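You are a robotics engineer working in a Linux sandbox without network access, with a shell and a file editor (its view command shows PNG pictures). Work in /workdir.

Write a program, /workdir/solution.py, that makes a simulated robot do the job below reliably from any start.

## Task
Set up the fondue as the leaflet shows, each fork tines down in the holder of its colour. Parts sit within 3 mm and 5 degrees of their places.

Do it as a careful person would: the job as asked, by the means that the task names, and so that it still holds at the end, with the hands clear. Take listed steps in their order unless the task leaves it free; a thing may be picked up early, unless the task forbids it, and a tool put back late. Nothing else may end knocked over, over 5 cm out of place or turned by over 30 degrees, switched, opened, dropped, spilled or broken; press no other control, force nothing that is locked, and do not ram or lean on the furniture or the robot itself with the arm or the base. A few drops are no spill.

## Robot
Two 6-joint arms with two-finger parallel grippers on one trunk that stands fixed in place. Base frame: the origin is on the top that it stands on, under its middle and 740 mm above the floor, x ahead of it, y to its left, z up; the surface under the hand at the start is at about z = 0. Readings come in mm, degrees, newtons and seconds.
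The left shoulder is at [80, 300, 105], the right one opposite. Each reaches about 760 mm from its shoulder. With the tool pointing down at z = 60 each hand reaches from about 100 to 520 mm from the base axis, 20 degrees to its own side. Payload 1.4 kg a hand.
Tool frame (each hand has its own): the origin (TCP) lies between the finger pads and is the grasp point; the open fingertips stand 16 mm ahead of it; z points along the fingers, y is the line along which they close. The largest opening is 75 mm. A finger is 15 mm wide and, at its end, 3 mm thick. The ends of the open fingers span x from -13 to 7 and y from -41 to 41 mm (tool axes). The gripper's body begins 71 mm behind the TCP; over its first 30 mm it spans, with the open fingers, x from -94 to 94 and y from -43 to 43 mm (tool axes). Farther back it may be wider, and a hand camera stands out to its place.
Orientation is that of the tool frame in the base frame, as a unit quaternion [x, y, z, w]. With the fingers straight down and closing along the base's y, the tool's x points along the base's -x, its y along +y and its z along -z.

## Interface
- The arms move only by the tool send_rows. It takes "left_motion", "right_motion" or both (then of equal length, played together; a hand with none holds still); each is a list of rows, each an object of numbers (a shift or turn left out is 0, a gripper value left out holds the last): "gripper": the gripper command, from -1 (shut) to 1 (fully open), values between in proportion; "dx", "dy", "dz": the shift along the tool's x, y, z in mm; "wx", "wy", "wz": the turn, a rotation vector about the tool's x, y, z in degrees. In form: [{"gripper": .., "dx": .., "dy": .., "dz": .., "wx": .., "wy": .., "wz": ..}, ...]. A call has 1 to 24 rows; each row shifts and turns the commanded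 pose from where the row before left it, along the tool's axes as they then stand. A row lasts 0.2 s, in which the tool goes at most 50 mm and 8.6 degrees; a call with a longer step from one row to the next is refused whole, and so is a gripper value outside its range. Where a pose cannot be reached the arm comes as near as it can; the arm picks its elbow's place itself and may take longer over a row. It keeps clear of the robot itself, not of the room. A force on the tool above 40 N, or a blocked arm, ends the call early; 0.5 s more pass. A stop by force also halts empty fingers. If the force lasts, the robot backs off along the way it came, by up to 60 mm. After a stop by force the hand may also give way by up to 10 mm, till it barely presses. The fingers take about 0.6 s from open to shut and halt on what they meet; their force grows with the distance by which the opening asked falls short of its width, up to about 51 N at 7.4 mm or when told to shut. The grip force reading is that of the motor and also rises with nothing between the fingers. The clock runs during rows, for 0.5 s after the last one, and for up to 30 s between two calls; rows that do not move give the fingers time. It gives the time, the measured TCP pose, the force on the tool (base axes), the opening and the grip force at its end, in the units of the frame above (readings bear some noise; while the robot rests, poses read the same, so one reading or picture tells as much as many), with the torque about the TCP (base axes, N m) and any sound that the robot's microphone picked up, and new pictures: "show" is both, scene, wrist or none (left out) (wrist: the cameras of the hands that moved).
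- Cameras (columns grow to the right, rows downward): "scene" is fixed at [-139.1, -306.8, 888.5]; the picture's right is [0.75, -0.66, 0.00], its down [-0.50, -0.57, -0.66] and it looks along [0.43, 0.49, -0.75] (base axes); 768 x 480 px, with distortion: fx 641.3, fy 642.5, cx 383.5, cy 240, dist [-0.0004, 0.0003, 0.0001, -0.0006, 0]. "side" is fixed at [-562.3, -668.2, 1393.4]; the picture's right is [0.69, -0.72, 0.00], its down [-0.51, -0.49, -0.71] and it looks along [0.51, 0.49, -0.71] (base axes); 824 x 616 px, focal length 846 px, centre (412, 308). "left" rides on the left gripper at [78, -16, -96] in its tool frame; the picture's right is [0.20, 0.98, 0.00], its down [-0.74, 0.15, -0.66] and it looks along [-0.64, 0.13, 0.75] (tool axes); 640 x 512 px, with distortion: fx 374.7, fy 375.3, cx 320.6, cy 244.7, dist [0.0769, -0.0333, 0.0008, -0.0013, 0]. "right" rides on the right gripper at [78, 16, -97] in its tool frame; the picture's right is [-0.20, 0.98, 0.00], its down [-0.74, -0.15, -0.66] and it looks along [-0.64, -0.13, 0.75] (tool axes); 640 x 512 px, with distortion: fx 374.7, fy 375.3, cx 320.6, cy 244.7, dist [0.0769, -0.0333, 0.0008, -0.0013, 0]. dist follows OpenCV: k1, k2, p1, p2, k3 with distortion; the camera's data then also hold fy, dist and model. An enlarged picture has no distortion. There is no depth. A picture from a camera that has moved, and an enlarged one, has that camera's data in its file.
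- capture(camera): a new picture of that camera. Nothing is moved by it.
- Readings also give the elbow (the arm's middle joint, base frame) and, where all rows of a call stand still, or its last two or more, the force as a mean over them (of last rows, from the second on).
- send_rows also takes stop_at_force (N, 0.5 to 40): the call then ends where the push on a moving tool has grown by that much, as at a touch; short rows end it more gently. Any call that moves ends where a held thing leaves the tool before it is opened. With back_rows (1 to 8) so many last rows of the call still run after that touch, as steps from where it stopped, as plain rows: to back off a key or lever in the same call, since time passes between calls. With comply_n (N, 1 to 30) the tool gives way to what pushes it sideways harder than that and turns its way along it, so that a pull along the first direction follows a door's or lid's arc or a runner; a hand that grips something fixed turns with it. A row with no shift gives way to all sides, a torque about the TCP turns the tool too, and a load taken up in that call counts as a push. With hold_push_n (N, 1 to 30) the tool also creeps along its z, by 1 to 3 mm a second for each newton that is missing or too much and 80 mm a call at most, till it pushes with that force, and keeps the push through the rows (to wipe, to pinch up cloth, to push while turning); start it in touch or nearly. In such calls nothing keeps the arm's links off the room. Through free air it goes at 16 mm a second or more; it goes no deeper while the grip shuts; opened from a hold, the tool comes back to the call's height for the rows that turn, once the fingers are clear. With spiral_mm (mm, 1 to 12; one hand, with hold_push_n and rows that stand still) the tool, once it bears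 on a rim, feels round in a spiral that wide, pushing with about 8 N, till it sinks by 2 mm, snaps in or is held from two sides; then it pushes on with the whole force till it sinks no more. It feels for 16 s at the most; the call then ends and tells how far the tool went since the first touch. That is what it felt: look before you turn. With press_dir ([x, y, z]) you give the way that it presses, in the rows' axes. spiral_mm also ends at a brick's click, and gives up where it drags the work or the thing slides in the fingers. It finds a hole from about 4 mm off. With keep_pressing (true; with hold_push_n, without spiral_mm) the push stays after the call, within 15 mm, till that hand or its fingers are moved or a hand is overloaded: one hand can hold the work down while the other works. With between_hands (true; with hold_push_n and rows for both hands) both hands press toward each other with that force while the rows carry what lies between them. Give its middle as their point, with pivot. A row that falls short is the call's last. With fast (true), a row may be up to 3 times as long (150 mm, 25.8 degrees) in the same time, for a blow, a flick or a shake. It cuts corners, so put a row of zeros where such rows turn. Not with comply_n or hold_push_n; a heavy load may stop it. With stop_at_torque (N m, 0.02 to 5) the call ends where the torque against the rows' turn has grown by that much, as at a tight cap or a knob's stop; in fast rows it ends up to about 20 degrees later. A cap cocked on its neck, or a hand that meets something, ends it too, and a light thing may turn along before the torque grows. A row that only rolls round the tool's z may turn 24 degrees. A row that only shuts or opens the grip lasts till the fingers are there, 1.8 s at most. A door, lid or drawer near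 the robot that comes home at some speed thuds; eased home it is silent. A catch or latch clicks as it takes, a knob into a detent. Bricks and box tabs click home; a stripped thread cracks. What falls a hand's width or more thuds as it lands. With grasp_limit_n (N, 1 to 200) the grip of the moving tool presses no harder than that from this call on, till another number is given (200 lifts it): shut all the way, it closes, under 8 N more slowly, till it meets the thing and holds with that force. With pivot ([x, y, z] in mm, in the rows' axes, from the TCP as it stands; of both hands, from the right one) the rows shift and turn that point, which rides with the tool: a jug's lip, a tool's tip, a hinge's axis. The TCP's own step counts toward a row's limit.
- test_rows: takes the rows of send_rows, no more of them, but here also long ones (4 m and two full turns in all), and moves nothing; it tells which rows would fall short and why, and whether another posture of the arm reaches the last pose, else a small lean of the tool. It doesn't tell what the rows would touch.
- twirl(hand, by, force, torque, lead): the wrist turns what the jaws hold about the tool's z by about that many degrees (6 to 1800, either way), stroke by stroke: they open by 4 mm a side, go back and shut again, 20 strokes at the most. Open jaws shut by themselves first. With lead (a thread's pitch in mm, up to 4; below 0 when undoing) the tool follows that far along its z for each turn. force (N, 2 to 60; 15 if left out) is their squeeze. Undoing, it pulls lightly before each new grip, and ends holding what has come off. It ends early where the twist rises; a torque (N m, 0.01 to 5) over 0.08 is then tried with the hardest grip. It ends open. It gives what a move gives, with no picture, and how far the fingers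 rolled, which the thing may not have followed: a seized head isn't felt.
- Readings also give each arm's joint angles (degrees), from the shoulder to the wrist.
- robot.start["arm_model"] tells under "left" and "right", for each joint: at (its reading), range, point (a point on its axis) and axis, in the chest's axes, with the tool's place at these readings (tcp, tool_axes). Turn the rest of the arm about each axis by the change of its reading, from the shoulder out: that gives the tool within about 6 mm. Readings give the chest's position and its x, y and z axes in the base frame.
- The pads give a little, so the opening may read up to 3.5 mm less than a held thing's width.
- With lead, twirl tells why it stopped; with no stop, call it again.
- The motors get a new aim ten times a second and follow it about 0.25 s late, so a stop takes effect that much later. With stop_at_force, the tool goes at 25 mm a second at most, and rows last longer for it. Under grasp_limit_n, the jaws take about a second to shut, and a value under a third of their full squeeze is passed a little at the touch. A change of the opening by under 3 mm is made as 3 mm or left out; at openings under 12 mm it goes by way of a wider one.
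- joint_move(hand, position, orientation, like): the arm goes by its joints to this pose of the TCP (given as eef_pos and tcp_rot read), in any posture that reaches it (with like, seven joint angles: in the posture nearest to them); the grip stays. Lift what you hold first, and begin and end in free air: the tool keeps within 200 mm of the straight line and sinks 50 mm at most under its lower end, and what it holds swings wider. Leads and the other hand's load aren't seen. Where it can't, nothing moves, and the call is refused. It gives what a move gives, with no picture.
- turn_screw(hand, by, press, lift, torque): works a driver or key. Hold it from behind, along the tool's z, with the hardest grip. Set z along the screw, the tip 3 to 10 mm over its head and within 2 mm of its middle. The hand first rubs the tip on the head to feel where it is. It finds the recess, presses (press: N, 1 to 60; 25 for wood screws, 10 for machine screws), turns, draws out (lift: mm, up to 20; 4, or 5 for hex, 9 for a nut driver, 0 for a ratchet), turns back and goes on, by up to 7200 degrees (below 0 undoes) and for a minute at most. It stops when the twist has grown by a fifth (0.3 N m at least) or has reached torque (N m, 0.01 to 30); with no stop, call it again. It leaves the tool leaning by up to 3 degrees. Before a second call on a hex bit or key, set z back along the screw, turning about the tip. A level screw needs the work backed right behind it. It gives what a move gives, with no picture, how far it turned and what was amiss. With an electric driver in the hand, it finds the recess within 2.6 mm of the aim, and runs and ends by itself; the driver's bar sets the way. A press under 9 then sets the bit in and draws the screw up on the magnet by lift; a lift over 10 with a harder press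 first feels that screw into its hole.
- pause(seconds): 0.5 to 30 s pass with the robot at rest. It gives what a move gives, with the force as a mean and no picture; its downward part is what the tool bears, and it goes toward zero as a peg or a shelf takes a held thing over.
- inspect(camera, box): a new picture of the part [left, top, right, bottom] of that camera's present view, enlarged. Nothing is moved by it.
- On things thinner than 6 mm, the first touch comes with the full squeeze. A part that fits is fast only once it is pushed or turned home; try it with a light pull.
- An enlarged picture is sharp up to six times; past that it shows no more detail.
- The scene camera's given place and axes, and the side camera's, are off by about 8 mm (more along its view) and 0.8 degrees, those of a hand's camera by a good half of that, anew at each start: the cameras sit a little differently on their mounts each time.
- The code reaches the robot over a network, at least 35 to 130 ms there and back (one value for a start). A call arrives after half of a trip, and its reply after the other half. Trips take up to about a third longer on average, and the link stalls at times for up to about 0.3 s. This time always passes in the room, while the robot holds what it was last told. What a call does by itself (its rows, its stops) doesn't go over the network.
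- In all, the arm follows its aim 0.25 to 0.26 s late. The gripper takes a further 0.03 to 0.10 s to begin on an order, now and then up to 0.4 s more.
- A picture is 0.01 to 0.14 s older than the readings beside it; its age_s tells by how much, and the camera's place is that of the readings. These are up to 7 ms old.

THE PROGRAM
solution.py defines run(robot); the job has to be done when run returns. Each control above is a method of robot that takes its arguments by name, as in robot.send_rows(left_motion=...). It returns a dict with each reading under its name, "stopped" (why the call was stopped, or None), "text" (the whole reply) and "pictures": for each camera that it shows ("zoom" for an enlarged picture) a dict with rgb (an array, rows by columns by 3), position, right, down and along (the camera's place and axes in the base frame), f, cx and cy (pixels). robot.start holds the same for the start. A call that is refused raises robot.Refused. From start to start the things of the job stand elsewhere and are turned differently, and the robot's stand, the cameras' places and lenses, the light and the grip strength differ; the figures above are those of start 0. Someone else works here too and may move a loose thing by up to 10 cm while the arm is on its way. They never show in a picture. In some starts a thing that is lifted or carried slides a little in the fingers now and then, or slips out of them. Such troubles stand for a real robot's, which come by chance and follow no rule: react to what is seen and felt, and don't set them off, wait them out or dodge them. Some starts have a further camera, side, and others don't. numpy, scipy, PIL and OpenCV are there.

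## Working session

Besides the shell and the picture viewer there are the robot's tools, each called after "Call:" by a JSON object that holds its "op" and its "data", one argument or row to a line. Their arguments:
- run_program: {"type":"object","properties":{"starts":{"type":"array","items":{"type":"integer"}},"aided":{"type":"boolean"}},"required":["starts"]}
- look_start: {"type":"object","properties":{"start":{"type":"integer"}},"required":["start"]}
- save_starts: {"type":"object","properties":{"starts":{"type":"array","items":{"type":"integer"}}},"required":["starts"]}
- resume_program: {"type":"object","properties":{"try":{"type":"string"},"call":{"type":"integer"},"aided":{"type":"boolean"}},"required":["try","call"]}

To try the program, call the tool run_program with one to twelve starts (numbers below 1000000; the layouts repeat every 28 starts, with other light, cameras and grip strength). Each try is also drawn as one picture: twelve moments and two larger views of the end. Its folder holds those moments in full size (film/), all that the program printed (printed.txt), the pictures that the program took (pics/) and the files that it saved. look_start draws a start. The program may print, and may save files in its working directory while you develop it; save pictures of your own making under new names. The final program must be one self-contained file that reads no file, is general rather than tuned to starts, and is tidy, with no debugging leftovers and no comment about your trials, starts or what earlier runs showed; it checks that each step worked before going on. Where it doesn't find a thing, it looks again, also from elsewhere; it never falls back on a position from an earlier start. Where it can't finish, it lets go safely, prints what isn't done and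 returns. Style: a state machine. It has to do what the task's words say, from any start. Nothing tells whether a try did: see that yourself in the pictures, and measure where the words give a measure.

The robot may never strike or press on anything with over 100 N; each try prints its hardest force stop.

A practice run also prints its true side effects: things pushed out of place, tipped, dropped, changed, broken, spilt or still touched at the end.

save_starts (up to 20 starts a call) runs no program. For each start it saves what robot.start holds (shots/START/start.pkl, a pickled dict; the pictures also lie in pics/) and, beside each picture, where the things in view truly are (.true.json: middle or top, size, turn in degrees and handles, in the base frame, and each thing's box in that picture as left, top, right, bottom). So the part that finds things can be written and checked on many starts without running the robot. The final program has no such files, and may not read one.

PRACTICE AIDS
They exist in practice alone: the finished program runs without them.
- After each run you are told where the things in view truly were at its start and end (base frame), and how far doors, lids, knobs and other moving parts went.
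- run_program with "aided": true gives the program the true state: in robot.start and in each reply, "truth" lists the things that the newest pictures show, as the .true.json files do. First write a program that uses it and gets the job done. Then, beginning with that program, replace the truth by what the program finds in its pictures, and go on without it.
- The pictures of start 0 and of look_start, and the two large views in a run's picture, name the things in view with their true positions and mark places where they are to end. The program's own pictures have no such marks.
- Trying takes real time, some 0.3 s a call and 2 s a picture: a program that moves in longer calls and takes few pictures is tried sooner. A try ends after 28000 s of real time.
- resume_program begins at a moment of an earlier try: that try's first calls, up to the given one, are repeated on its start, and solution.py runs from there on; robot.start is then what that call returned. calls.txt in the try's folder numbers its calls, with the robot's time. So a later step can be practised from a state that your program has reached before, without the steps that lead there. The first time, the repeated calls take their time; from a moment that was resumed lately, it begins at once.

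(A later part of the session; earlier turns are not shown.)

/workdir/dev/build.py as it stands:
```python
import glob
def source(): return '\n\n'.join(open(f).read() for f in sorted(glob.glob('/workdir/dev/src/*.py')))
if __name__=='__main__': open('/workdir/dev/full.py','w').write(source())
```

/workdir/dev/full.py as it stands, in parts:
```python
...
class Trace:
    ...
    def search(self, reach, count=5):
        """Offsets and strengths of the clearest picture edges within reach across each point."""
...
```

```bash
cd /workdir/dev; cat rp.py; cat wrap.py; ls ../runs | tail -60
```

```text
"""rp.py START [from to]: replays the belief events of a recorded run with the present code; log goes to /tmp/rpSTART.txt"""
import sys,glob,pickle,os
from wrap import *
import wrap as W
def items(path):
    f=open(path,'rb')
    while True:
        try: yield pickle.load(f)
        except EOFError: return
def replay(start,until=10**9,pictures=False,hook=None):
    d=start if '/' in start else sorted(glob.glob('/workdir/runs/*_start'+start))[-1]
    out='/tmp/rp'+d.split('start')[-1]; os.makedirs(out,exist_ok=True); os.chdir(out); Log.f=open('log.txt','w')
    recs=items(d+'/rec.pkl'); first=unpack(next(recs))
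    class R:
        class Refused(Exception): pass
        start=first; truth={t['name']:t for t in first.get('truth') or []}; fresh=set(); last=first; cur=None
    class J(W.Dev):
        def calm(s): pass
    J.pictures=pictures; job=J(R); Ev.f=None; N=names(job); n=0
    for a in job.arms:
        a.calm=lambda:None; a.picture=lambda part=None:next(iter(unpack(R.cur)['pictures'].values()))
    events=list(items(d+'/events.pkl')); looks={e[1] for e in events if e[0]=='look'}
    marks={}
    for l in open(d+'/log.txt'):
        w=l.split()
        if len(w)>3 and w[2] in('PICK','PLACE','SET_DOWN','HAND_OVER'): marks[int(w[0])]=' '.join(w[3:])
    for name,k,who,args in events:
        if k>until: break
        while n<k:
            if n in marks: job.thing=N[marks[n]]
            n+=1; R.cur=r=next(recs); Log.n=n; Log.t=r.get('time_s',Log.t)
            R.truth.update({t['name']:t for t in r.get('truth') or []}); R.fresh={t['name'] for t in r.get('truth') or []}
            if r.get('name')=='capture' and n not in looks:
                arm=N[r['call']['camera']]; view=View(arm.picture(),arm.camera,[]); tips=Frame(parent=arm.tool,shape=fingers(arm.gap))
                fit=Fit(view,tips,[],job.belief.doubt(tips,view),starts=60)
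                if fit.share>=job.SOUGHT: job.belief.learn(fit)
        args=[N[x[1]] if isinstance(x,tuple) and len(x)==2 and x[0]=='@' else x for x in args]
        if name=='note': N[who].note(R.cur)
        elif name=='look':
            v=job.look(N[who],*args); hook and hook(job,N[who],args[0],v,R)
        elif name=='bear': N[who].bear(*args)
        else:
            if name=='hand_over':
                for a in job.arms: a.held=args[0] if args[1] is a.tool else None if a.held is args[0] else a.held
            getattr(job.belief,name)(*args)
    return job
if __name__=='__main__':
    replay(sys.argv[1],int(sys.argv[2]) if len(sys.argv)>2 else 10**9,True)
"""Runs the job with a log (log.txt), overlays (ov/) and a record of all replies (rec.pkl)."""
import sys,os,pickle,traceback,time,types
import numpy as np, cv2
import build
M=types.ModuleType('fullsnap'); sys.modules['fullsnap']=M; SRC=open(os.environ['SRC']).read() if os.environ.get('SRC') else build.source(); open('full_used.py','w').write(SRC) if os.getcwd().startswith('/workdir/runs') else None
exec(compile(SRC,'/workdir/dev/full.py','exec'),M.__dict__); globals().update({k:v for k,v in M.__dict__.items() if not k.startswith('__')})
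np.set_printoptions(precision=1,suppress=True,linewidth=200)
NAMES={'slate':'fondue slate','burner':'fondue burner','flame ring':'flame ring','stand':'pot stand','pot':'fondue pot','splash guard':'splash guard','lid':'fondue lid',**{c+' fork':c+' fondue fork' for c in COLOURS}}
class Log:
    f=None; n=0; t=0
    @classmethod
    def w(c,*a): c.f.write('%4d %5.0f '%(c.n,c.t)+' '.join(map(str,a))+'\n'); c.f.flush()
def pack(r):
    r=dict(r)
    r['pictures']={k:{**p,'rgb':cv2.imencode('.png',p['rgb'],[cv2.IMWRITE_PNG_COMPRESSION,1])[1]} for k,p in r.get('pictures',{}).items()}; return r
def unpack(r):
    r=dict(r); r['pictures']={k:{**p,'rgb':cv2.imdecode(p['rgb'],1)} for k,p in r['pictures'].items()}; return r
class Rec:
    def __init__(s,robot,record=True):
        s.r=robot; s.start=robot.start; s.Refused=robot.Refused; s.last=robot.start; s.truth={t['name']:t for t in robot.start.get('truth') or []}; s.fresh=set(); s.out=open('rec.pkl','wb') if record else None
        if record: pickle.dump(pack(robot.start),s.out)
    def send_rows(s,**o): return s.call('send_rows',o)
    def pause(s,**o): return s.call('pause',o)
    def capture(s,**o): return s.call('capture',o)
    def inspect(s,**o): return s.call('inspect',o)
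    def call(s,name,o):
        Log.n+=1
        try: r=getattr(s.r,name)(**o)
        except s.Refused as e:
            Log.w('REFUSED',e); s.out and pickle.dump(dict(refused=str(e)),s.out); raise
        if 'left_force' in r: s.last=r; Log.t=r['time_s']
        if s.out: pickle.dump({**pack(r),'call':o,'name':name},s.out); s.out.flush()
        for t in r.get('truth') or []:
            old=s.truth.get(t['name']); held=[a for a in s.job.arms if a.held and NAMES[a.held.name]==t['name']]
            if not held and old and (norm(np.subtract(t['centre'],old['centre']))>1.9 or abs(t['tilt']-old['tilt'])>1.5): Log.w('   moved',t['name'],old['centre'],'->',t['centre'],'tilt',t['tilt'],'yaw',t['yaw'])
        s.truth.update({t['name']:t for t in r.get('truth') or []}); s.fresh={t['name'] for t in r.get('truth') or []}
        if r.get('stopped'): n='left' if 'left_motion' in o else 'right'; Log.w('STOPPED',n,r['stopped'],r[n+'_force'])
        if r.get('sound'): Log.w('SOUND',r['sound'])
        return r
def draw(view,things,seen,g=.8):
    im=np.ascontiguousarray((255*(view.rgb/255.)**g).astype('uint8'))
    for t in things:
        for p in Trace(view,t,things,6).pixels: cv2.circle(im,(int(p[0]*16),int(p[1]*16)),10,(0,255,255) if t in seen else (255,0,255),-1,cv2.LINE_AA,4)
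    return im
fits=[]
_init=M.Fit.__init__
def init(s,view,thing,*a,**k): _init(s,view,thing,*a,**k); fits.append(s)
M.Fit.__init__=init
_app=M.Arm.approach
def approach(s,goal,point,*a,**k):
    e=_app(s,goal,point,*a,**k); Log.w('   app',s.name[0],'z %.0f'%carry(goal,point)[2],'err',e,'trim',s.trim,'F',np.array(s.robot.last[s.name+'_force'])); return e
M.Arm.approach=approach
class Ev:
    f=None; depth=0; job=None
def names(J): return {**{t.name:t for t in J.things},**{a.name:a for a in J.arms},**{a.name+'.tool':a.tool for a in J.arms}}
def spy(cls,name):
    old=getattr(cls,name)
    def new(s,*a,**k):
        top=Ev.depth==0 and Ev.f and Ev.job; n=Log.n
        if top and name!='look':
            N={id(v):k for k,v in names(Ev.job).items()}
            pickle.dump((name,n,N.get(id(s)),[] if name=='note' else [('@',N[id(x)]) if id(x) in N else x for x in a]),Ev.f)
        Ev.depth+=1
        try: return old(s,*a,**k)
        finally: Ev.depth-=1
    setattr(cls,name,new)
for c,n in((M.Arm,'note'),(M.Arm,'bear'),(M.Belief,'loosen'),(M.Belief,'hand_over'),(M.Belief,'level')): spy(c,n)
class Dev(M.Job):
    pictures=True
    def snap(s,name):
        if name in('choose','wake','recover'): return
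        os.makedirs('snap',exist_ok=True)
        class P(pickle.Pickler):
            def persistent_id(p,o): return 'robot' if o is s.robot else 'refused' if o is s.robot.Refused else 'none' if isinstance(o,M.View) else None
        with open('snap/%04d_%s.pkl'%(Log.n,name),'wb') as f: P(f).dump(s.__dict__ if False else s)
    def __init__(s,robot): s.robot=robot; robot.job=s; super().__init__(robot); Ev.job=s
    def view(s,arm,bl,focus=None):
        s.lastview=super().view(arm,bl,focus)
        if s.looking:
            Ev.f and (pickle.dump(('look',Log.n,arm.name,[('@',focus.name) if focus else None]),Ev.f),Ev.f.flush()); Ev.depth+=1
        return s.lastview
    looking=False
    def look(s,arm,focus=None):
        fits.clear(); before={t:t.missing for t in s.things}; s.looking=True; d=Ev.depth
        try: verdicts=super().look(arm,focus)
        finally: s.looking=False; Ev.depth=d
        v=s.lastview; items=[]; seen=[t for t in s.things if verdicts[t]]
        for t in s.things:
            f=[f for f in fits if f.thing is t and f.count>=8]
            if f and (t in(s.thing,s.slate) or t not in seen and f[-1].count>=20 or before[t]):
                items.append('%s%s %d/%.2f'%('' if t in seen else '!',t.name[:5],f[-1].count,f[-1].share)+(' %s'%f[-1].step if t is s.thing and not before[t] else '')+(' MISSING' if t.missing else ' found' if before[t] else ''))
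        t=s.thing; T=s.robot.truth
        if t and NAMES[t.name] in s.robot.fresh: items.append('err %s tilt %.1f/%s'%(carry(t.world,(0,0,78.5 if t in s.forks else t.shape.high[2]/2))-T[NAMES[t.name]]['centre'],angle_between(t.world[:3,2],UP),T[NAMES[t.name]]['tilt']))
        if 'fondue slate' in s.robot.fresh and s.slate in seen: items.append('serr %s'%(carry(s.slate.world,(0,0,34))-T['fondue slate']['centre']))
        if t and t.offset and t.known and norm(s.seat(t)[:3,3]-t.world[:3,3])<100: items.append('vg %.2f'%s.vagueness(t))
        Log.w('  look',arm.name[0],'gap %.1f'%arm.gap+(' z%.1f d%d e%d'%(v.f[0]/375,norm(v.world[:3,3]-focus.world[:3,3]),90-angle_between(v.world[:3,3]-focus.world[:3,3],UP)) if focus and v else ''),'; '.join(items))
        if s.pictures:
            os.makedirs('ov',exist_ok=True); cv2.imwrite('ov/%04d.jpg'%Log.n,draw(v,s.standing(),seen)[...,::-1],[cv2.IMWRITE_JPEG_QUALITY,88])
        return verdicts
    def grasp(s,arm,thing,grip):
        T=thing.world@grip.pose; Log.w(' grasp',arm.name,thing.name,grip.kind,'tilt %.0f'%angle_between(T[:3,2],-UP),'at',T[:3,3],'q',arm.angles(T)); r=super().grasp(arm,thing,grip); Log.w(' grasped',r,'gap',arm.gap); return r
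    def put(s,arm,goal,depth=0,parent=None):
        Log.w(' put',arm.name,arm.held.name,'at',goal()[:3,3],'q',arm.angles(goal()@inv(arm.held.T))); Log.goal=goal; return super().put(arm,goal,depth,parent)
    def withdraw(s,arm,thing,*a):
        if s.arm is arm and s.state!='hand_over': Log.w(' release: off goal',change(Log.goal(),thing.world),s.true_error(thing) if thing.parent else '')
        return super().withdraw(arm,thing,*a)
    def misfit(s,thing): r=super().misfit(thing); Log.w(' MISFIT',thing.name,'%.2f'%r,change(s.seat(thing),thing.world),'abs',(inv(s.slate.world)@thing.world)[:3,3]-thing.place,s.true_error(thing)); return r
    def best_outlook(s,arm,thing,eyes): r=super().best_outlook(arm,thing,eyes); Log.w('  outlook',arm.name[0],'%.2f'%r[0]); return r
    def true_error(s,thing):
        T=s.robot.truth; a,b=T.get(NAMES[thing.name]),T.get('fondue slate')
        if not(a and b and thing.offset): return ''
        return 'TRUE %s tilt %s'%(carry(inv(at(*b['centre'][:2],0)@rz(b['yaw'])),a['centre'])-thing.place-(0,0,78.5 if thing in s.forks else thing.shape.high[2]/2),a['tilt'])
for name in 'wake survey choose pick hand_over set_down place recover finish give_up review check'.split():
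    def make(name):
        def state(s):
            s.state=name; s.snap(name)
            if name!='choose': Log.w(name.upper(),s.thing.name if s.thing else '')
            try: return getattr(M.Job,name)(s)
            except s.troubles as e: Log.w('SETBACK',name,type(e).__name__,e); raise
        state.__name__=name; return state
    if hasattr(M.Job,name): setattr(Dev,name,make(name))
def run(robot,cls=Dev):
    Log.f=open('log.txt','w'); Log.n=0; Ev.f=open('events.pkl','wb'); Ev.job=None
    R=Rec(robot)
    try: cls(R).run()
    except Exception: Log.w(traceback.format_exc()); print('CRASH')
class Replay:
    class Refused(Exception): pass
    class End(BaseException): pass
    def __init__(s,d,until=10**9): s.f=open(d+'/rec.pkl','rb'); s.start=unpack(pickle.load(s.f)); s.n=0; s.until=until
    def send_rows(s,**o):
        s.n+=1
        if s.n>s.until: raise s.End
        try: r=pickle.load(s.f)
        except EOFError: raise s.End
        if 'refused' in r: raise s.Refused(r['refused'])
        assert r['call'].keys()==o.keys(),('diverged',s.n,r['call'].keys(),o.keys())
        return unpack(r)
    pause=capture=inspect=send_rows

M.Frame.berth=0
def load(path,robot=None):
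    class U(pickle.Unpickler):
        def persistent_load(u,k): return robot if k=='robot' else Replay.Refused if k=='refused' else None
    return U(open(path,'rb')).load()
_respun=M.Watch.respun
def respun(s,view,thing,fit):
    T=thing.T; r=_respun(s,view,thing,fit)
    if r is not fit: Log.w('  RESPUN',thing.name,'%.0f'%(bearing((inv(T)@thing.T)[:3,0])+r.step[5]),'keyed %.1f %.1f'%(fit.keyed,r.keyed))
    return r
M.Watch.respun=respun
025_start380
025_start381
025_start382
025_start383
025_start384
025_start385
025_start386
025_start387
025_start400
025_start401
025_start402
025_start403
026_start390
026_start391
026_start392
026_start393
026_start394
026_start395
026_start397
026_start399
026_start404
026_start405
026_start406
026_start407
027_start392
028_start372
028_start374
028_start378
028_start392
029_start420
029_start421
029_start422
029_start423
029_start424
029_start425
029_start426
029_start427
029_start428
029_start429
029_start430
029_start431
030_start404
030_start430
031_start432
031_start433
031_start434
031_start435
031_start436
031_start437
031_start438
031_start439
031_start440
031_start441
031_start442
031_start443
032_start438
033_start438
034_start438
035_start438
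036_start438
```

```bash
cd /workdir; cat > dev/fa.py <<'E'
import glob,re
tot=0
for f in sorted(glob.glob('/workdir/runs/0[12]*/log.txt')+glob.glob('/workdir/runs/030*/log.txt')):
    n=int(f.split('/')[3][:3])
    if n<16: continue
    hits=[]
    for l in open(f):
        if ' look ' not in l: continue
        tot+=1
        bad=[m for m in re.findall(r'!([a-z ]+?) (\d+)/(\d\.\d+)',l) if int(m[1])>=40 and float(m[2])<0.5]
        slate_seen=bool(re.search(r'(?<!!)slate \d+/',l))
        if len(bad)>=2 and (not slate_seen or len(bad)>=4): hits.append(l.strip()[:230])
    if hits:
        print(f,len(hits))
        for h in hits[:3]: print('   ',h)
print(tot)
E
python dev/fa.py | head -80
```

```text
/workdir/runs/016_start78/log.txt 9
    82   180   look l gap 10.0 !slate 77/0.17; !pot 51/0.82; !lid 56/0.93 MISSING; !blue  47/0.60 MISSING; !yello 46/0.61 MISSING; !green 48/0.60 MISSING; !white 49/0.35 MISSING; err [-294. -384.    0.] tilt 0.0/0
    160   355   look l gap 9.7 !slate 140/0.42; !burne 113/0.37 MISSING; err [-3.7  2.2 -0. ] tilt 0.0/0
    185   418   look l gap 9.7 !slate 17/0.71; !splas 139/0.17 MISSING; !lid 72/0.47 MISSING; !yello 56/0.52; err [-3.8  2.3 -0. ] tilt 0.0/0
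/workdir/runs/018_start113/log.txt 1
    118   188   look r gap 10.1 z2.6 d333 e12 !slate 544/0.82; !burne 147/0.37; !flame 167/0.53 [ 5.2 -9.1 10.6 -0.2 -1.3 -0.7]; !stand 173/0.31; err [-13.5  -5.1  -0.4] tilt 0.5/1; vg 0.77
/workdir/runs/018_start117/log.txt 7
    393   791   look l gap 9.1 !slate 289/0.47; !pot 102/0.15 MISSING; err [  4.4 -17.2 -79.1] tilt 0.1/27; vg 0.89
    478  1021   look l gap 9.1 !slate 208/0.38; !flame 58/0.57; !stand 115/0.59; !pot 101/0.21 MISSING; err [  4.5 -17.2 -79. ] tilt 0.1/27; vg 0.87
    489  1047   look r gap 0.0 !slate 162/0.49; !pot 82/0.18 MISSING; err [  4.5 -17.2 -78.9] tilt 0.1/27; vg 0.87
/workdir/runs/020_start302/log.txt 1
    111   179   look r gap 9.9 z4.1 d543 e29 !slate 470/0.45; !burne 101/0.33; !flame 58/0.29 [ 0.8 -0.7 -1.2 -0.6  0.3  0. ]; err [-2.  -1.5 -0. ] tilt 0.1/0; vg 0.82
/workdir/runs/028_start372/log.txt 4
    80   147   look l gap 28.0 !slate 187/0.04; !pot 54/0.07; white 106/0.92 [ 5.1  0.8 -3.1 -0.4 -0.1  1. ]; err [ 2.4 -1.5 -4. ] tilt 87.8/90
    85   152   look l gap 28.0 !slate 156/0.03; !pot 42/0.00; white 115/0.91 [ 1.   0.4  1.  -0.2 -0.   0.2]; err [ 2.5 -1.3 -3.6] tilt 88.0/90
    88   154   look l gap 28.0 !slate 129/0.03; !pot 46/0.00; white 120/0.87 [ 0.   0.3  0.4 -0.2  0.1  0. ]; err [ 2.5 -1.2 -3.5] tilt 88.3/90
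6698
```

```bash
cd /workdir/dev/src; cat j_plan.py; cat h_room.py
```

```text
# ---------------------------------------------------------------- choosing arms, grips, and places to pass things on

HOVER = 22          # how far clear of a thing the fingers stop for a first look, and a part over its seat
DETOUR = 12         # what a hand-over costs against other ways
FERRY = 36          # what it costs to set a thing down on the way
FUMBLE = 25         # what it costs to try a grip like one that has failed


def withdrawn(grip, distance):
    """The tool's pose in the thing's frame, so far back from a grip."""
    return at(*grip.out * distance) @ grip.pose


def grip_ends(grips):
    """The tool's poses in the thing's frame at these grips, and where the way to them begins."""
    return np.array([[withdrawn(grip, share * (grip.depth + HOVER)) for grip in grips] for share in (0, 1)])


class Planner(Watch):
    def seat(self, thing):
        """A thing's pose on its support."""
        return pose(self.slate.world[:3, :3], carry(thing.support.world, thing.offset))

    def target(self, thing):
        """Where to put a thing: as near to its place on the slate as to that on its support."""
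        return (self.seat(thing) + self.slate.world @ at(*thing.place)) / 2

    @staticmethod
    def strain(arm, poses):
        """How near an arm comes to its limits in going through the poses along the first axis."""
        leeway = arm.leeway(arm.angles(poses)).min(0)
        return np.where(leeway > (0.5 if arm.held else 3.5), 40 / leeway.clip(1), np.inf)

    def awkwardness(self, arm, poses, gap, obstacles):
        """The strain of these poses and how little room they leave; plans keep a margin that the grip, once taken, may use up."""
        costs = self.strain(arm, poses).ravel()
        for stage in poses.reshape(len(poses), -1, 4, 4):
            left = np.flatnonzero(np.isfinite(costs))
            for batch in np.array_split(left, len(left) // 300 + 1) if len(left) else ():
                room, from_clutter = self.clearance(arm, arm.angles(stage[batch]), gap, obstacles, floor=-1.5)
                least = room.min(1).clip(-5)
                costs[batch] += np.where(least > (-2 if arm.held else 0.3), 5 * np.exp(-least / 1.5), np.inf)
                costs[batch] += 0.25 * np.exp(-room.clip(0) / 6).sum(1) + 0.02 * (20 - from_clutter).clip(0, 60).sum(1)
        return costs.reshape(poses.shape[1:-2])

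    def fixed(self, without):
        return [*self.standing([without]), self.mast]

    def bystander(self, arm):
        """The other arm's parts, as they stand while this one works."""
        return self.other(arm).parts(self.other(arm).parked, 10)

    def pick_costs(self, arm, thing, T, grips):
        obstacles = [*self.fixed(thing), *self.bystander(arm), Frame(T, shape=thing.shape)]
        return self.awkwardness(arm, T @ grip_ends(grips), max(grip.opening for grip in grips), obstacles) + [grip.cost for grip in grips]

    def put_costs(self, arm, thing, goals, grips, depth):
        """The cost of bringing a thing down to each goal (rows) with each grip (columns), and of leaving it there."""
        held, left = goals[:, None] @ grip_ends(grips)[:, None]
        gap = min(grips[0].width + 12, FULL_GAP)
        return self.awkwardness(arm, np.array([held, left, up(depth + HOVER) @ held]), gap, self.fixed(thing) + self.bystander(arm))

    def seat_costs(self, arm, thing, grips):
        """The same for each of a thing's poses in its seat. An arm that swings far across keeps the other from watching."""
        goals = self.seat(thing) @ rz(np.arange(0, 360, thing.period))
        across = -arm.side * arm.angles(goals[:, None] @ grip_ends(grips)[0])[..., 0]
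        return self.put_costs(arm, thing, goals, grips, thing.depth) + 3 * (across - 58).clip(0)

    def best_taking(self, arm, thing):
        """The cost and the grip with which an arm would best take a fork from the other, to seat it."""
        grips = [grip for grip in thing.grips if grip.kind == "take"][::len(TURNS)]
        if not grips:
            return np.inf, None
        costs = self.seat_costs(arm, thing, grips).min(0) + [grip.cost for grip in grips]
        return DETOUR + costs.min(), grips[costs.argmin()]

    def finish_costs(self, arm, thing):
        """For each of a thing's grips, the cost of seating it once this arm holds it so."""
        passed_on = np.where([grip.kind == "offer" for grip in thing.grips], self.best_taking(self.other(arm), thing)[0], np.inf)
        return np.minimum(self.seat_costs(arm, thing, thing.grips).min(0), passed_on)

    def best_pick(self, thing, due, whim):
        """The arm and the grip (give or take a whim) to pick a thing up with: to seat it if it is due, else to set it down."""
        picks = np.array([self.pick_costs(arm, thing, thing.world, thing.grips) for arm in self.arms])
        if not np.isfinite(picks).any():
            thing.missing, self.caution = thing.parent is None, max(self.caution - 0.2, 0.4)
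            raise Setback(f"no hand can get at the {thing.name}")
        picks += [FUMBLE * sum(apart(T, thing.world @ grip.pose, 60) < 20 for T in thing.tried) for grip in thing.grips]
        finishes = np.array([self.finish_costs(arm, thing) if due and np.isfinite(costs).any() else costs + np.inf
                             for arm, costs in zip(self.arms, picks)])
        for attempt in range(5):
            ferrying = FERRY * (1 + (attempt + thing.ferried) ** 3)
            costs = picks + finishes.clip(None, ferrying) + self.random.uniform(0, whim + 4 * attempt, picks.shape)
            i, k = np.unravel_index(costs.argmin(), costs.shape)
            if finishes[i, k] < np.inf or self.best_spot(self.arms[i], thing, thing.grips[k]) is not None:
                return self.arms[i], thing.grips[k]
            if attempt == 1:
                self.look_for_room()
        raise Setback(f"no free spot for the {thing.name}")

    @staticmethod
    def present_grip(arm):
        return arm.grip._replace(pose=inv(arm.held.T))

    def best_seating(self, arm, whim):
        """The turn (give or take a whim) with which an arm best seats what it holds, or None if it can't."""
        costs = self.seat_costs(arm, arm.held, [self.present_grip(arm)])[:, 0]
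        costs += self.random.uniform(0, whim, len(costs))
        return rz(costs.argmin() * arm.held.period) if np.isfinite(costs).any() else None

    def free_spots(self, thing):
        """Poses in which a thing would lie on bare table, and how much room each leaves round it."""
        bare = self.bare | (self.nearest(TABLE + (0, 0, 5), [Frame(thing.origin, shape=thing.shape)]) < 1)
        bare &= self.nearest(TABLE + (0, 0, 5), self.fixed(thing)) > 10
        poses = (pose(p=TABLE[bare])[:, None] @ rz(TURNS) @ thing.on_table).reshape(-1, 4, 4)
        outlines = carry(poses, thing.shape.surface[::5]) * (1, 1, 0)
        return poses, KDTree(TABLE[~bare]).query(outlines)[0].min(1)

    def best_spot(self, arm, thing, grip, passing_on=True):
        """Where an arm should set down a thing that it holds so, for one of the arms to seat it from there; or None."""
        poses, room = self.free_spots(thing)
        costs = self.strain(arm, poses @ grip_ends([grip])) + np.where(room > 22, 250 / room.clip(22, 70), np.inf)
        chosen = self.random.permutation(np.flatnonzero(np.isfinite(costs)))[:300]
        poses, costs, takers = poses[chosen], costs[chosen], []
        for taker in self.arms if passing_on else ():
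            finishes = self.finish_costs(taker, thing)
            if np.isfinite(finishes).any():
                takers.append((taker, [each for each, cost in zip(thing.grips, finishes) if cost < np.inf], finishes[finishes < np.inf]))
        hopes = costs + np.min([(self.strain(taker, poses[:, None] @ grip_ends(grips)[:, None]) + finishes).min(1)
                                for taker, grips, finishes in takers] or [0 * costs], 0)
        options = []
        for i in np.argsort(hopes)[:np.isfinite(hopes).sum()]:
            cost = costs[i] + self.put_costs(arm, thing, poses[i:i + 1], [grip], 0)[0, 0]
            if np.isfinite(cost) and takers:
                cost += min((self.pick_costs(taker, thing, poses[i], grips) + finishes).min() for taker, grips, finishes in takers)
            options += [(cost, i)] * bool(np.isfinite(cost))
            if len(options) == 10:
                break
        return poses[min(options)[1]] if options else None

    def best_meeting(self, giver, grip):
        """Joint angles at which one arm offers its fork, and the turn about it with which the other takes this grip."""
        taker, fork, count = self.other(giver), giver.held, 4000
        places = self.random.uniform((200, -120, 140), (460, 160, 340), (count, 3))
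        forks = pose(Rotation.from_quat(self.random.normal(size=(count, 4))).as_matrix(), places) @ up(-grip.pose[2, 3])
        gives = forks @ grip_ends([self.present_grip(giver)])
        costs = self.strain(giver, gives) + 0.01 * places[:, 2]
        forks, gives, costs = forks[costs < np.inf], gives[:, costs < np.inf], costs[costs < np.inf]
        takes = forks[:, None] @ rz(TURNS) @ grip_ends([grip])[:, None]
        hopes, options = costs[:, None] + self.strain(taker, takes), []
        for i in np.argsort(hopes.min(1))[:np.isfinite(hopes.min(1)).sum()]:
            q = giver.angles(gives[0, i])
            if min(room.min() for room in self.clearance(giver, q[None], giver.gap, self.fixed(fork), fork)) > 30:
                totals = costs[i] + self.awkwardness(taker, takes[:, i], grip.opening, [*self.fixed(fork), *giver.parts(q)])
                k = totals.argmin()
                if totals[k] < np.inf:
                    leaving = self.awkwardness(giver, gives[:, i:i + 1], giver.grip.opening, taker.parts(taker.angles(takes[0, i, k]), 12))
                    options += [(totals[k] + leaving[0], i, k)] * bool(leaving[0] < np.inf)
            if len(options) == 25:
                break
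        if not options:
            raise Setback(f"the hands can't meet with the {fork.name}")
        _, i, k = min(options)
        return giver.angles(gives[0, i]), grip._replace(pose=rz(TURNS[k]) @ grip.pose)
# ---------------------------------------------------------------- the room: clearance, routes and places to look from

class Setback(Exception):
    """A step did not work out."""


def framed(cameras, spots, distance):
    """Which spots lie within distance and well inside the pictures of these hand cameras, clear of shut fingers."""
    local = carry(inv(cameras), spots)
    across, down = (local[..., i] / local[..., 2].clip(1) for i in (0, 1))
    return (np.abs(across) < 0.72) & (down > -0.54) & (down < np.minimum(1.2 * np.abs(across) - 0.22, 0.25)) & (norm(local) < distance)


def shortest_way(lengths, risks, toll, patience):
    """A way from stop 0 to stop 1 with a small sum of lengths and tolls. The more tolls were asked, the more risks are shunned."""
    costs = np.full(lengths.shape, np.nan)
    while True:
        asked = np.isfinite(costs).sum() / 4 + np.isinf(costs).sum() / 2
        hopes = np.where(np.isnan(costs), lengths * (1 + asked * risks) if asked < patience else np.inf, costs)
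        totals, before = dijkstra(hopes, indices=1, return_predecessors=True)
        if totals[0] == np.inf:
            return None
        way = [0]
        while way[-1] != 1:
            way.append(before[way[-1]])
        untried = [leg for leg in chain(way) if np.isnan(costs[leg])]
        if not untried:
            return way
        i, j = max(untried, key=lambda leg: hopes[leg])
        costs[i, j] = costs[j, i] = lengths[i, j] + toll(i, j)


class Room:
    LOW_CLUTTER, HIGH_CLUTTER = 170, 290      # how high things that are not part of the set may stand, near and far
    FLAT_CLUTTER = 13                         # how high the forks' rest is, which may lie wherever the table isn't bare
    SWEEP = np.array([9, 9, 8, 5, 4, 3])      # mm that the hand moves for each degree of each joint, at most
    SCATTER = np.array([12, 10, 15, 15, 15, 25])
    OVERHANG = np.outer((150, 200), UP)       # the part of the upper arm's axis that may lean over something

    def __init__(self, robot):
        self.belief, self.arms = Belief(), []
        self.arms += [Arm(robot, self.belief, name, self.arms) for name in ("left", "right")]
        self.slate, self.stack, self.forks = fondue_set()
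        self.things = [self.belief.add(thing, np.ones(6)) for thing in (self.slate, *self.stack, *self.forks)]
        self.mast = Frame(shape=MAST)
        self.bare_votes, self.under = np.zeros(len(TABLE)), np.zeros(len(TABLE), bool)
        self.openness = np.full(TABLE_SIZE, -60.0)
        self.finger_skin = fingers(0).skin(3, 0.2)
        self.link_skins = [shape.skin(40) for shape in LINKS]
        self.random = np.random.default_rng(0)
        self.caution = 1.0                    # the share of their berths that hands keep from finished work

    @property
    def bare(self):
        return self.bare_votes > 0

    def other(self, arm):
        return self.arms[arm is self.arms[0]]

    def standing(self, without=()):
        return [thing for thing in self.things if thing.known and thing not in without]

    def obstacles(self, arm):
        return [*self.standing([arm.held]), self.mast, *self.other(arm).parts()]

    def claim(self, things):
        """Maps the ground that is bare or under these things; something unknown may stand on the rest, if that is wide."""
        for thing in things:
            self.under |= KDTree(carry(thing.world, thing.shape.surface)[:, :2]).query(TABLE[:, :2])[0] < 14
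        unknown = np.pad(~(self.bare | self.under).reshape(TABLE_SIZE), 3, constant_values=True)
        unknown = ndimage.binary_opening(unknown, np.ones((3, 3)))[3:-3, 3:-3]
        if not unknown.all():
            signed = ndimage.distance_transform_edt(~unknown) - ndimage.distance_transform_edt(unknown)
            self.openness = TABLE_STEP * (signed - np.sign(signed) / 2)

    @staticmethod
    def mapped(values, points, outside):
        """Reads a map of the table under these points."""
        cells = np.moveaxis((points - TABLE[0])[..., :2] / TABLE_STEP, -1, 0)
        return ndimage.map_coordinates(values.reshape(TABLE_SIZE), cells, float, order=1, cval=outside)

    def room_from_clutter(self, arm, points):
        """Distance of each point from where something unknown may stand."""
        reach = norm(points[..., :2] - arm.foot.world[:2, 3])
        height = np.clip(self.LOW_CLUTTER + 1.4 * (reach - 330), self.LOW_CLUTTER, self.HIGH_CLUTTER)
        return np.maximum(points[..., 2] - height, self.mapped(self.openness, points, -60))

    @staticmethod
    def nearest(points, obstacles):
        """Distance of each point from the nearest of the obstacles."""
        room, flat = np.full(points.shape[:-1], 45.0), points.reshape(-1, 3)
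        low, high = flat.min(0), flat.max(0)
        for obstacle in obstacles:
            T, within = obstacle.world, 45 + obstacle.berth
            middle = carry(T, obstacle.shape.middle)
            if norm(middle - middle.clip(low, high)) < obstacle.shape.radius + within:
                room = np.minimum(room, obstacle.shape.distance(carry(inv(T), flat), within).reshape(room.shape) - obstacle.berth)
        return room

    @staticmethod
    def padding(points):
        """The extra room that points in a tool's frame need, as its turn is never quite right."""
        return 0.07 * (norm(points[..., [0, 2]]) - 25).clip(0, 160)

    def clearance(self, arm, q, gap, obstacles, load=None, floor=0):
        """The room round each point of an arm, its hand and its load at these joint angles: from what is known, and from clutter."""
        poses = [arm.foot.world @ T for T in link_poses(q)]
        points = np.vstack([self.finger_skin + np.outer(np.sign(self.finger_skin[:, 1] + 1e-9), (0, gap / 2, 0)), arm.body_skin])
        pads = self.padding(points)
        if load:
            points, pads = np.vstack([points, carry(load.T, load.shape.surface)]), np.r_[pads, np.zeros(len(load.shape.surface))]
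        points = carry(poses[6], points)
        own = np.minimum(*(LINKS[i].distance(carry(inv(poses[i]), points)) for i in (0, 1)))
        floor = np.maximum(floor, np.where(pads > 4, self.FLAT_CLUTTER * self.mapped(~self.bare, points, 1), floor))
        upper_arm, *links = (carry(poses[i], self.link_skins[i]) for i in (1, 2, 3, 4))
        room = np.minimum(np.minimum(points[..., 2] - floor, own), self.nearest(points, obstacles)) - pads
        ahead = (inv(poses[0]) @ poses[5])[:, 0, 3]     # the robot can't steer its wrist across the shoulder's axis
        room = np.c_[room, self.nearest(np.concatenate([upper_arm, *links], 1), obstacles) - 10, ahead - 40]
        for fork in obstacles:
            if fork in self.forks and fork.parent is self.slate:
                spine = carry(inv(poses[6]) @ fork.world, Fork.SPINE)
                distances = [shape.distance(spine, 65) for shape in (fingers(0), fingers(round(gap)), *arm.body)]
                room = np.c_[room, (np.min(distances, 0) - self.padding(spine)).min(1) - Fork.BERTH * self.caution]
        return room, self.room_from_clutter(arm, np.concatenate([points, *links, carry(poses[1], self.OVERHANG)], 1))

    def room_to_move(self, arm, q):
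        return [room.min(1) for room in self.clearance(arm, q, arm.gap, self.obstacles(arm), arm.held, 15)]

    @staticmethod
    def raised(arm, q, level, pull=0):
        """Joint angles that bring the tool up to a level and so far back, unturned if the arm can do that."""
        T = link_poses(q)[6]
        rise = max(level - T[2, 3], 0)
        straight = joint_angles(at(-pull, 0, rise) @ T)
        return straight if arm.leeway(straight) > 2 else q - (0, rise / norm(T[:2, 3]) / RAD, 0, 0, 0, 0)

    def likely_stops(self, arm, ends, count):
        """Joint angles at random near the straight way between two ends: with the tool shifted, or with each joint off it."""
        shares, spreads = self.random.uniform(-0.3, 1.3, (count, 1)).clip(0, 1), self.random.uniform(0.1, 2, (count, 1))
        q = ends[0] + shares * (ends[1] - ends[0])
        T = link_poses(q)[6]
        shifts = spreads * self.random.normal((-20, 0, 25), (50, 50, 20), (count, 3))
        shifted = joint_angles(pose(p=T[:, :3, 3] + shifts) @ rz(self.random.normal(0, 12, count)) @ pose(T[:, :3, :3]))
        q = np.vstack([shifted, (q + spreads * self.random.normal((0, -15, 0, 0, 0, 0), self.SCATTER, (count, 6)))[::2]])
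        return q[arm.leeway(q) > 2]

    def burden(self, arm, T):
        """How much longer a way counts at these poses of the tool against the foot: a load is best carried low and upright."""
        lean = angle_between((T @ arm.held.T)[..., :3, 2], UP) if arm.held in self.stack else 0
        return 1 + bool(arm.held) * ((T[..., 2, 3] + arm.foot.T[2, 3]) / 170) ** 2 + lean / 15

    def route(self, arm, goal):
        """Joint angles to pass through on the shortest clear way to the goal, found in a map of likely stops."""
        ends = np.array([arm.aimed(), goal])
        hands, spare = link_poses(ends)[6][:, :3, 3], np.array(self.room_to_move(arm, ends))

        def tolls(q):
            """What it costs to pass at these angles: near its ends a way may be about as tight as they are."""
            away = norm(link_poses(q)[6][:, None, :3, 3] - hands)
            wanted = np.minimum((spare[:, None] - 1.5 + 0.12 * away).min(2), 22)
            lack, exposure = (wanted - self.room_to_move(arm, q)).clip(0)
            return np.where(lack > 0.4 * wanted[0].clip(0), np.inf, 6 * lack + exposure + 0.1 * exposure ** 2)

        def toll(a, b):
            path, total = np.linspace(a, b, int(np.abs(b - a) @ self.SWEEP / 16) + 4)[1:-1], 0
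            for part in (path[1::2], path[::2]):
                total += tolls(part).sum() if total < np.inf else 0
            return total

        if arm.leeway(goal) < 0:
            raise Setback(f"the {arm.name} arm can't reach that far")
        if toll(*ends) < 3:
            return [goal]
        highs = np.array([[self.raised(arm, q, max(hand[2] + rise, hands[:, 2].max() + rise - 60), pull) for q, hand in zip(ends, hands)]
                          for rise in (20, 45, 80, 130, 200) for pull in (0, 60, 120, 180)])
        stops = np.vstack([ends, *highs, highs.mean(1)])
        for count in (160, 400):
            stops = np.vstack([stops, self.likely_stops(arm, ends, count)])
            stops = stops[np.r_[True, True, tolls(stops[2:]) < 3]]
            halfway = link_poses((stops[:, None] + stops) / 2)[6]
            burdens = self.burden(arm, link_poses(stops)[6])
            lengths = norm((stops[:, None] - stops) * self.SWEEP) / 16 * (burdens[:, None] + burdens + 4 * self.burden(arm, halfway)) / 6
            midway = (arm.foot.world @ halfway @ (arm.held.T if arm.held else np.eye(4)))[..., :3, 3]
            risks = 0.9 * np.exp(-midway[..., 2] / 70 - self.room_from_clutter(arm, midway).clip(0, 150) / 60)
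            way = shortest_way(lengths + 4, risks, lambda i, j: toll(stops[i], stops[j]), count)
            if way:
                return list(stops[way[1:]])
        raise Setback(f"no clear way for the {arm.name} arm")

    def go(self, arm, goal):
        arm.swing(self.route(arm, goal), 0.5 if arm.held else 0.9)

    def park(self, arm):
        if np.abs(arm.aimed() - arm.parked).max() > 5:
            self.go(arm, arm.parked)

    def outlooks(self, arm, aims, distances, slant, aside=0):
        """Joint angles and poses at random from which a hand's camera sees these aims, leaning by up to slant and turned aside."""
        def random(low, high):
            return self.random.uniform(low, high, len(aims))

        cameras = (pose(p=aims) @ rz(random(0, 360)) @ ry(180 - random(0, slant)) @ up(-random(*distances))
                   @ rz(random(0, 360)) @ rx(-random(8, 24)) @ ry(random(-aside, aside)))
        q = arm.angles(cameras @ inv(arm.camera.T))
        reachable = arm.leeway(q) > 4
        return q[reachable], cameras[reachable]

    @staticmethod
    def effort(arm, q):
        """What counts against a look from these joint angles: the way there, and a camera that shows little."""
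        return 0.001 * np.abs(q - arm.tool.q) @ (1, 1, 1, 0.5, 0.5, 0.3) + 0.5 * arm.dazzled

    def roomy(self, arm, q):
        return np.minimum(*self.room_to_move(arm, q)) > 22

    def vantage(self, arm, spots, weights, liking):
        """Joint angles from which the hand's camera sees most of these spots on the table, and how much that is worth."""
        q, cameras = self.outlooks(arm, spots[self.random.choice(len(spots), 6000, p=weights / weights.sum())], (300, 475), 45)
        eyes = cameras[:, :3, 3]
        worths = framed(cameras, spots, 600) * unit(eyes[:, None] - spots)[..., 2].clip(0) * weights
        factor = liking(eyes) * (1 - self.effort(arm, q))
        order, best, screens = np.argsort(-worths.sum(1) * factor), (None, 0.0), self.obstacles(arm)
        for batch in np.array_split(order, len(order) // 50 + 1):
            if not len(batch) or worths[batch[0]].sum() * factor[batch[0]] <= 1.1 * best[1]:
                break
            for i in batch[self.roomy(arm, q[batch])]:
                worth = worths[i] @ in_sight(spots, eyes[i], screens) * factor[i]
                best = (q[i], worth) if worth > best[1] else best
        return best
```

```bash
cd /workdir; grep -n "moved\|SETBACK\|found\|MISSING" runs/028_start372/log.txt | cut -c1-220 | head -40; cat dev/moved.py; ls runs/028_start372 runs/031_start432
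```

```text
2:   1     2    moved leaflet [644.0, 232.0, 133.0] -> [394.0, -496.0, 133.0] tilt 0 yaw -109.0
4:  26    30   look l gap 10.0 slate 294/0.96 found; stand 153/0.98 found; serr [ 3.4 -1.5  0. ]
5:  29    37   look l gap 10.0 !slate 128/0.89; pot 118/0.83 found; blue  48/0.90 found; yello 53/0.87 found; green 49/0.82 found; white 51/0.84 found
6:  32    45   look l gap 10.0 slate 52/1.00; burne 117/0.88 found; flame 119/1.00 found; serr [0.4 0.7 0.1]
7:  38    62   look r gap 10.0 slate 60/0.97; splas 140/0.95 found; lid 62/1.00 found; serr [1.4 1.2 0.1]
8:  38    62 SETBACK choose Setback the holders' colours are not clear
10:  45    79   look l gap 10.0 slate 311/0.91 found; err [ 1.5  1.3 -0.4] tilt 87.0/87; serr [1.6 0.6 0.1]
13:  48    91    moved fondue slate [286.0, 222.0, 34.0] -> [219.0, 209.0, 34.0] tilt 0 yaw -96.0
29:  69   125    moved leaflet [394.0, -496.0, 133.0] -> [644.0, 232.0, 133.0] tilt 0 yaw -109.0
31:  70   127 SETBACK set_down Stopped stopped in row 8 (left hand): the held thing left the tool; the commanded pose is now the measured one
33:  73   132    moved leaflet [644.0, 232.0, 133.0] -> [394.0, -496.0, 133.0] tilt 0 yaw -109.0
34:  75   133   look l gap 0.0 !slate 220/0.11; white 50/0.86 found; err [-0.6 -2.6  0. ] tilt 87.5/90
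37:  77   142    moved leaflet [394.0, -496.0, 133.0] -> [644.0, 232.0, 133.0] tilt 0 yaw -109.0
45:  89   156    moved white fondue fork [442.0, 169.0, 6.0] -> [440.0, 169.0, 6.0] tilt 90 yaw -15.0
50:  93   166    moved leaflet [644.0, 232.0, 133.0] -> [394.0, -496.0, 133.0] tilt 0 yaw -109.0
70: 134   244   look r gap 28.0 slate 319/0.90; !white 86/0.33 [-2.4  2.1  1.4  0.   0.   1.6] MISSING; err [174.4 -41.5   8.6] tilt 87.0/90; serr [ 3.   0.7 -0. ]
71: 134   244 SETBACK pick Setback the white fork is not where it was
75: 138   250    moved leaflet [394.0, -496.0, 133.0] -> [644.0, 232.0, 133.0] tilt 0 yaw -109.0
76: 140   251   look r gap 28.0 slate 243/0.89; blue  99/0.94 [ 0.1 -0.1 -0.1 -0.2  0.  -0.2]; !white 86/0.33 MISSING; err [ 3.5  1.2 -0.5] tilt 86.4/87; serr [3.  0.7 0. ]
79: 144   256   look r gap 28.0 slate 214/0.86; blue  103/0.94 [ 0.2 -0.4 -0.2 -0.1  0.  -0.1]; !white 103/0.28 MISSING; err [ 3.6  1.2 -0.5] tilt 86.3/87; serr [3.  0.8 0. ]
84: 150   262   look r gap 28.0 slate 201/0.87; blue  105/0.95 [-0.1 -0.2 -0.2 -0.   0.  -0.1]; !white 106/0.24 MISSING; err [ 3.6  1.2 -0.6] tilt 86.3/87; serr [3.  0.8 0. ]
87: 155   269   look r gap 10.0 slate 230/0.89; blue  44/0.84 [ 1.9 -1.4 -0.5 -0.4 -0.1 -0.4]; !white 83/0.30 MISSING; err [3.6 0.4 0.1] tilt 86.1/87; serr [3.  0.8 0. ]
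91: 159   277 SETBACK place Stopped the held thing left the tool
93: 164   284   look r gap 0.0 slate 150/0.90; blue  53/0.87 found; !white 53/0.30 MISSING; err [ 4.1  0.3 -0.4] tilt 87.4/87; serr [3.1 0.6 0. ]
96: 168   292   look r gap 28.0 slate 243/0.92; blue  96/0.86 [ 0.1 -0.3 -0.1 -0.6  0.2 -0.5]; !white 77/0.25 MISSING; err [3.5 0.4 0.4] tilt 86.7/87; serr [3.  0.7 0. ]
101: 174   299   look r gap 28.0 slate 219/0.89; blue  102/0.92 [-0.1 -0.1 -0.2 -0.1  0.  -0. ]; !white 65/0.35 MISSING; err [3.5 0.3 0.4] tilt 86.6/87; serr [3.1 0.7 0.1]
104: 178   303   look r gap 28.0 slate 207/0.88; !burne 44/0.61; blue  102/0.88 [-0.  -0.1 -0.1 -0.   0.  -0. ]; !white 59/0.47 MISSING; err [3.5 0.3 0.4] tilt 86.6/87; serr [3.  0.7 0.1]
109: 185   312   look r gap 10.4 slate 246/0.92; blue  45/0.82 [-0.9 -0.3 -0.9 -0.3  0.1  0.4]; !white 102/0.26 MISSING; err [ 2.9 -0.2  0.8] tilt 86.5/87; serr [3.1 0.7 0.1]
119: 198   339   look l gap 10.0 z1.9 d267 e49 slate 448/0.95; blue  66/1.00 [-1.3  0.4  1.1  0.3  0.9 -0.1]; !white 42/0.29 MISSING; err [2.9 1.  0.6] tilt 0.5/1; serr [3.  0.7 0.2]; vg 1.13
124: 205   345   look l gap 10.0 z1.9 d262 e49 slate 381/0.97; blue  71/1.00 [ 0.4 -0.   0.4  0.1  0.2 -0.1]; !white 77/0.19 MISSING; err [3.1 1.7 0.4] tilt 0.8/1; serr [3.  0.6 0.2]; vg 1.29
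138: 220   358   look l gap 10.0 z1.9 d313 e56 slate 428/0.96; blue  91/0.92 [-1.6  1.5  0.   0.9  1.2  0.3]; !white 10/0.20 MISSING; err [ 3.1  1.5 -0. ] tilt 3.4/4; serr [3.  0.6 0.2]; vg 1.26
141: 226   365   look l gap 10.0 z1.9 d314 e56 slate 428/0.97; blue  103/0.94 [-0.5  0.8 -0.4 -0.5  0.9  0.1]; !white 23/0.26 MISSING; err [2.6 0.6 0.4] tilt 3.9/4; serr [2.9 0.6 0.2]; vg 2.42
146: 233   379   look r gap 10.4 !slate 14/1.00; !white 53/0.26 MISSING; err [174.4 -41.5   8.6] tilt 87.0/90
147: 234   385    moved leaflet [644.0, 232.0, 133.0] -> [394.0, -496.0, 133.0] tilt 0 yaw -109.0
148: 238   392   look l gap 10.0 slate 185/0.92; !white 48/0.17 MISSING; err [174.4 -41.5   8.6] tilt 87.0/90; serr [3.2 0.6 0.3]
149: 244   409   look r gap 10.4 slate 206/0.91; !flame 94/0.38 MISSING; !white 48/0.21 MISSING; err [174.4 -41.5   8.6] tilt 87.0/90; serr [3.2 0.5 0.3]
150: 245   414    moved leaflet [394.0, -496.0, 133.0] -> [644.0, 232.0, 133.0] tilt 0 yaw -109.0
151: 247   415   look r gap 10.4 slate 199/0.91; flame 101/0.64 found; !white 66/0.27 MISSING; err [174.4 -41.5   8.6] tilt 87.0/90; serr [3.2 0.5 0.3]
152: 248   420    moved leaflet [644.0, 232.0, 133.0] -> [394.0, -496.0, 133.0] tilt 0 yaw -109.0
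153: 250   421   look r gap 10.4 !slate 9/0.89; !white 48/0.23 MISSING; err [174.4 -41.5   8.6] tilt 87.0/90
"""Practice only: skips the stack; shifts a fork onto the bare table and forgets that, then lets another fall."""
import os,re
import wrap as W
from wrap import *
import drops
class Ex(drops.Ex):
    def survey(s):
        r=super().survey()
        for t in s.stack: t.placed=True
        keep=['white fork',s.second]
        for f in s.forks: f.placed=f.name not in keep
        s.todo=s.forks[3]; s.old=s.todo.T.copy(); s.forks.sort(key=lambda f:f.name[0]!='w'); return r
    def best_seating(s,arm,whim): return None if arm.held is s.todo else super().best_seating(arm,whim)
    def best_pick(s,thing,due,whim): return super().best_pick(thing,due and thing is not s.todo,whim)
    def hand_over(s): return s.set_down() if s.thing is s.todo else super().hand_over()
    hand_over.__name__='hand_over'
    def free_spots(s,thing):
        P,room=super().free_spots(thing)
        if thing is s.todo: room=room-0.15*(norm(P[:,:3,3]-s.old[:3,3])-120).clip(0)*(room>0); 
        return P,room
    def put_away(s,arm,on):
        t=arm.held; r=super().put_away(arm,on and t is not s.todo)
        if t is s.todo and r:
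            s.todo=None; c=carry(t.world,t.shape.middle); Log.w('SHIFTED',t.name,c)
            s.explore(lambda spots:np.exp(-(norm(spots-c)/100)**2),4); Log.w('FORGOTTEN')
            for a in s.arms: s.park(a)
            t.T=s.old; t.ferried=0; s.belief.loosen(t.slots,np.array([1,1,1,.5,.5,.5]),0)
        return r
    def review(s): return s.finish
def run(robot):
    n=int(re.search(r'start(\d+)',os.getcwd())[1]); Ex.second=COLOURS[n%3]+' fork'; Ex.plan={Ex.second:(.15,.35,.55,.75)[n%4]}; Ex.todo=None
    W.run(robot,Ex)
runs/028_start372:
calls.txt
events.pkl
film
film.png
full_used.py
log.txt
ov
pics
printed.txt
rec.pkl
snap
solution.py

runs/031_start432:
calls.txt
film
film.png
pics
printed.txt
solution.py
```

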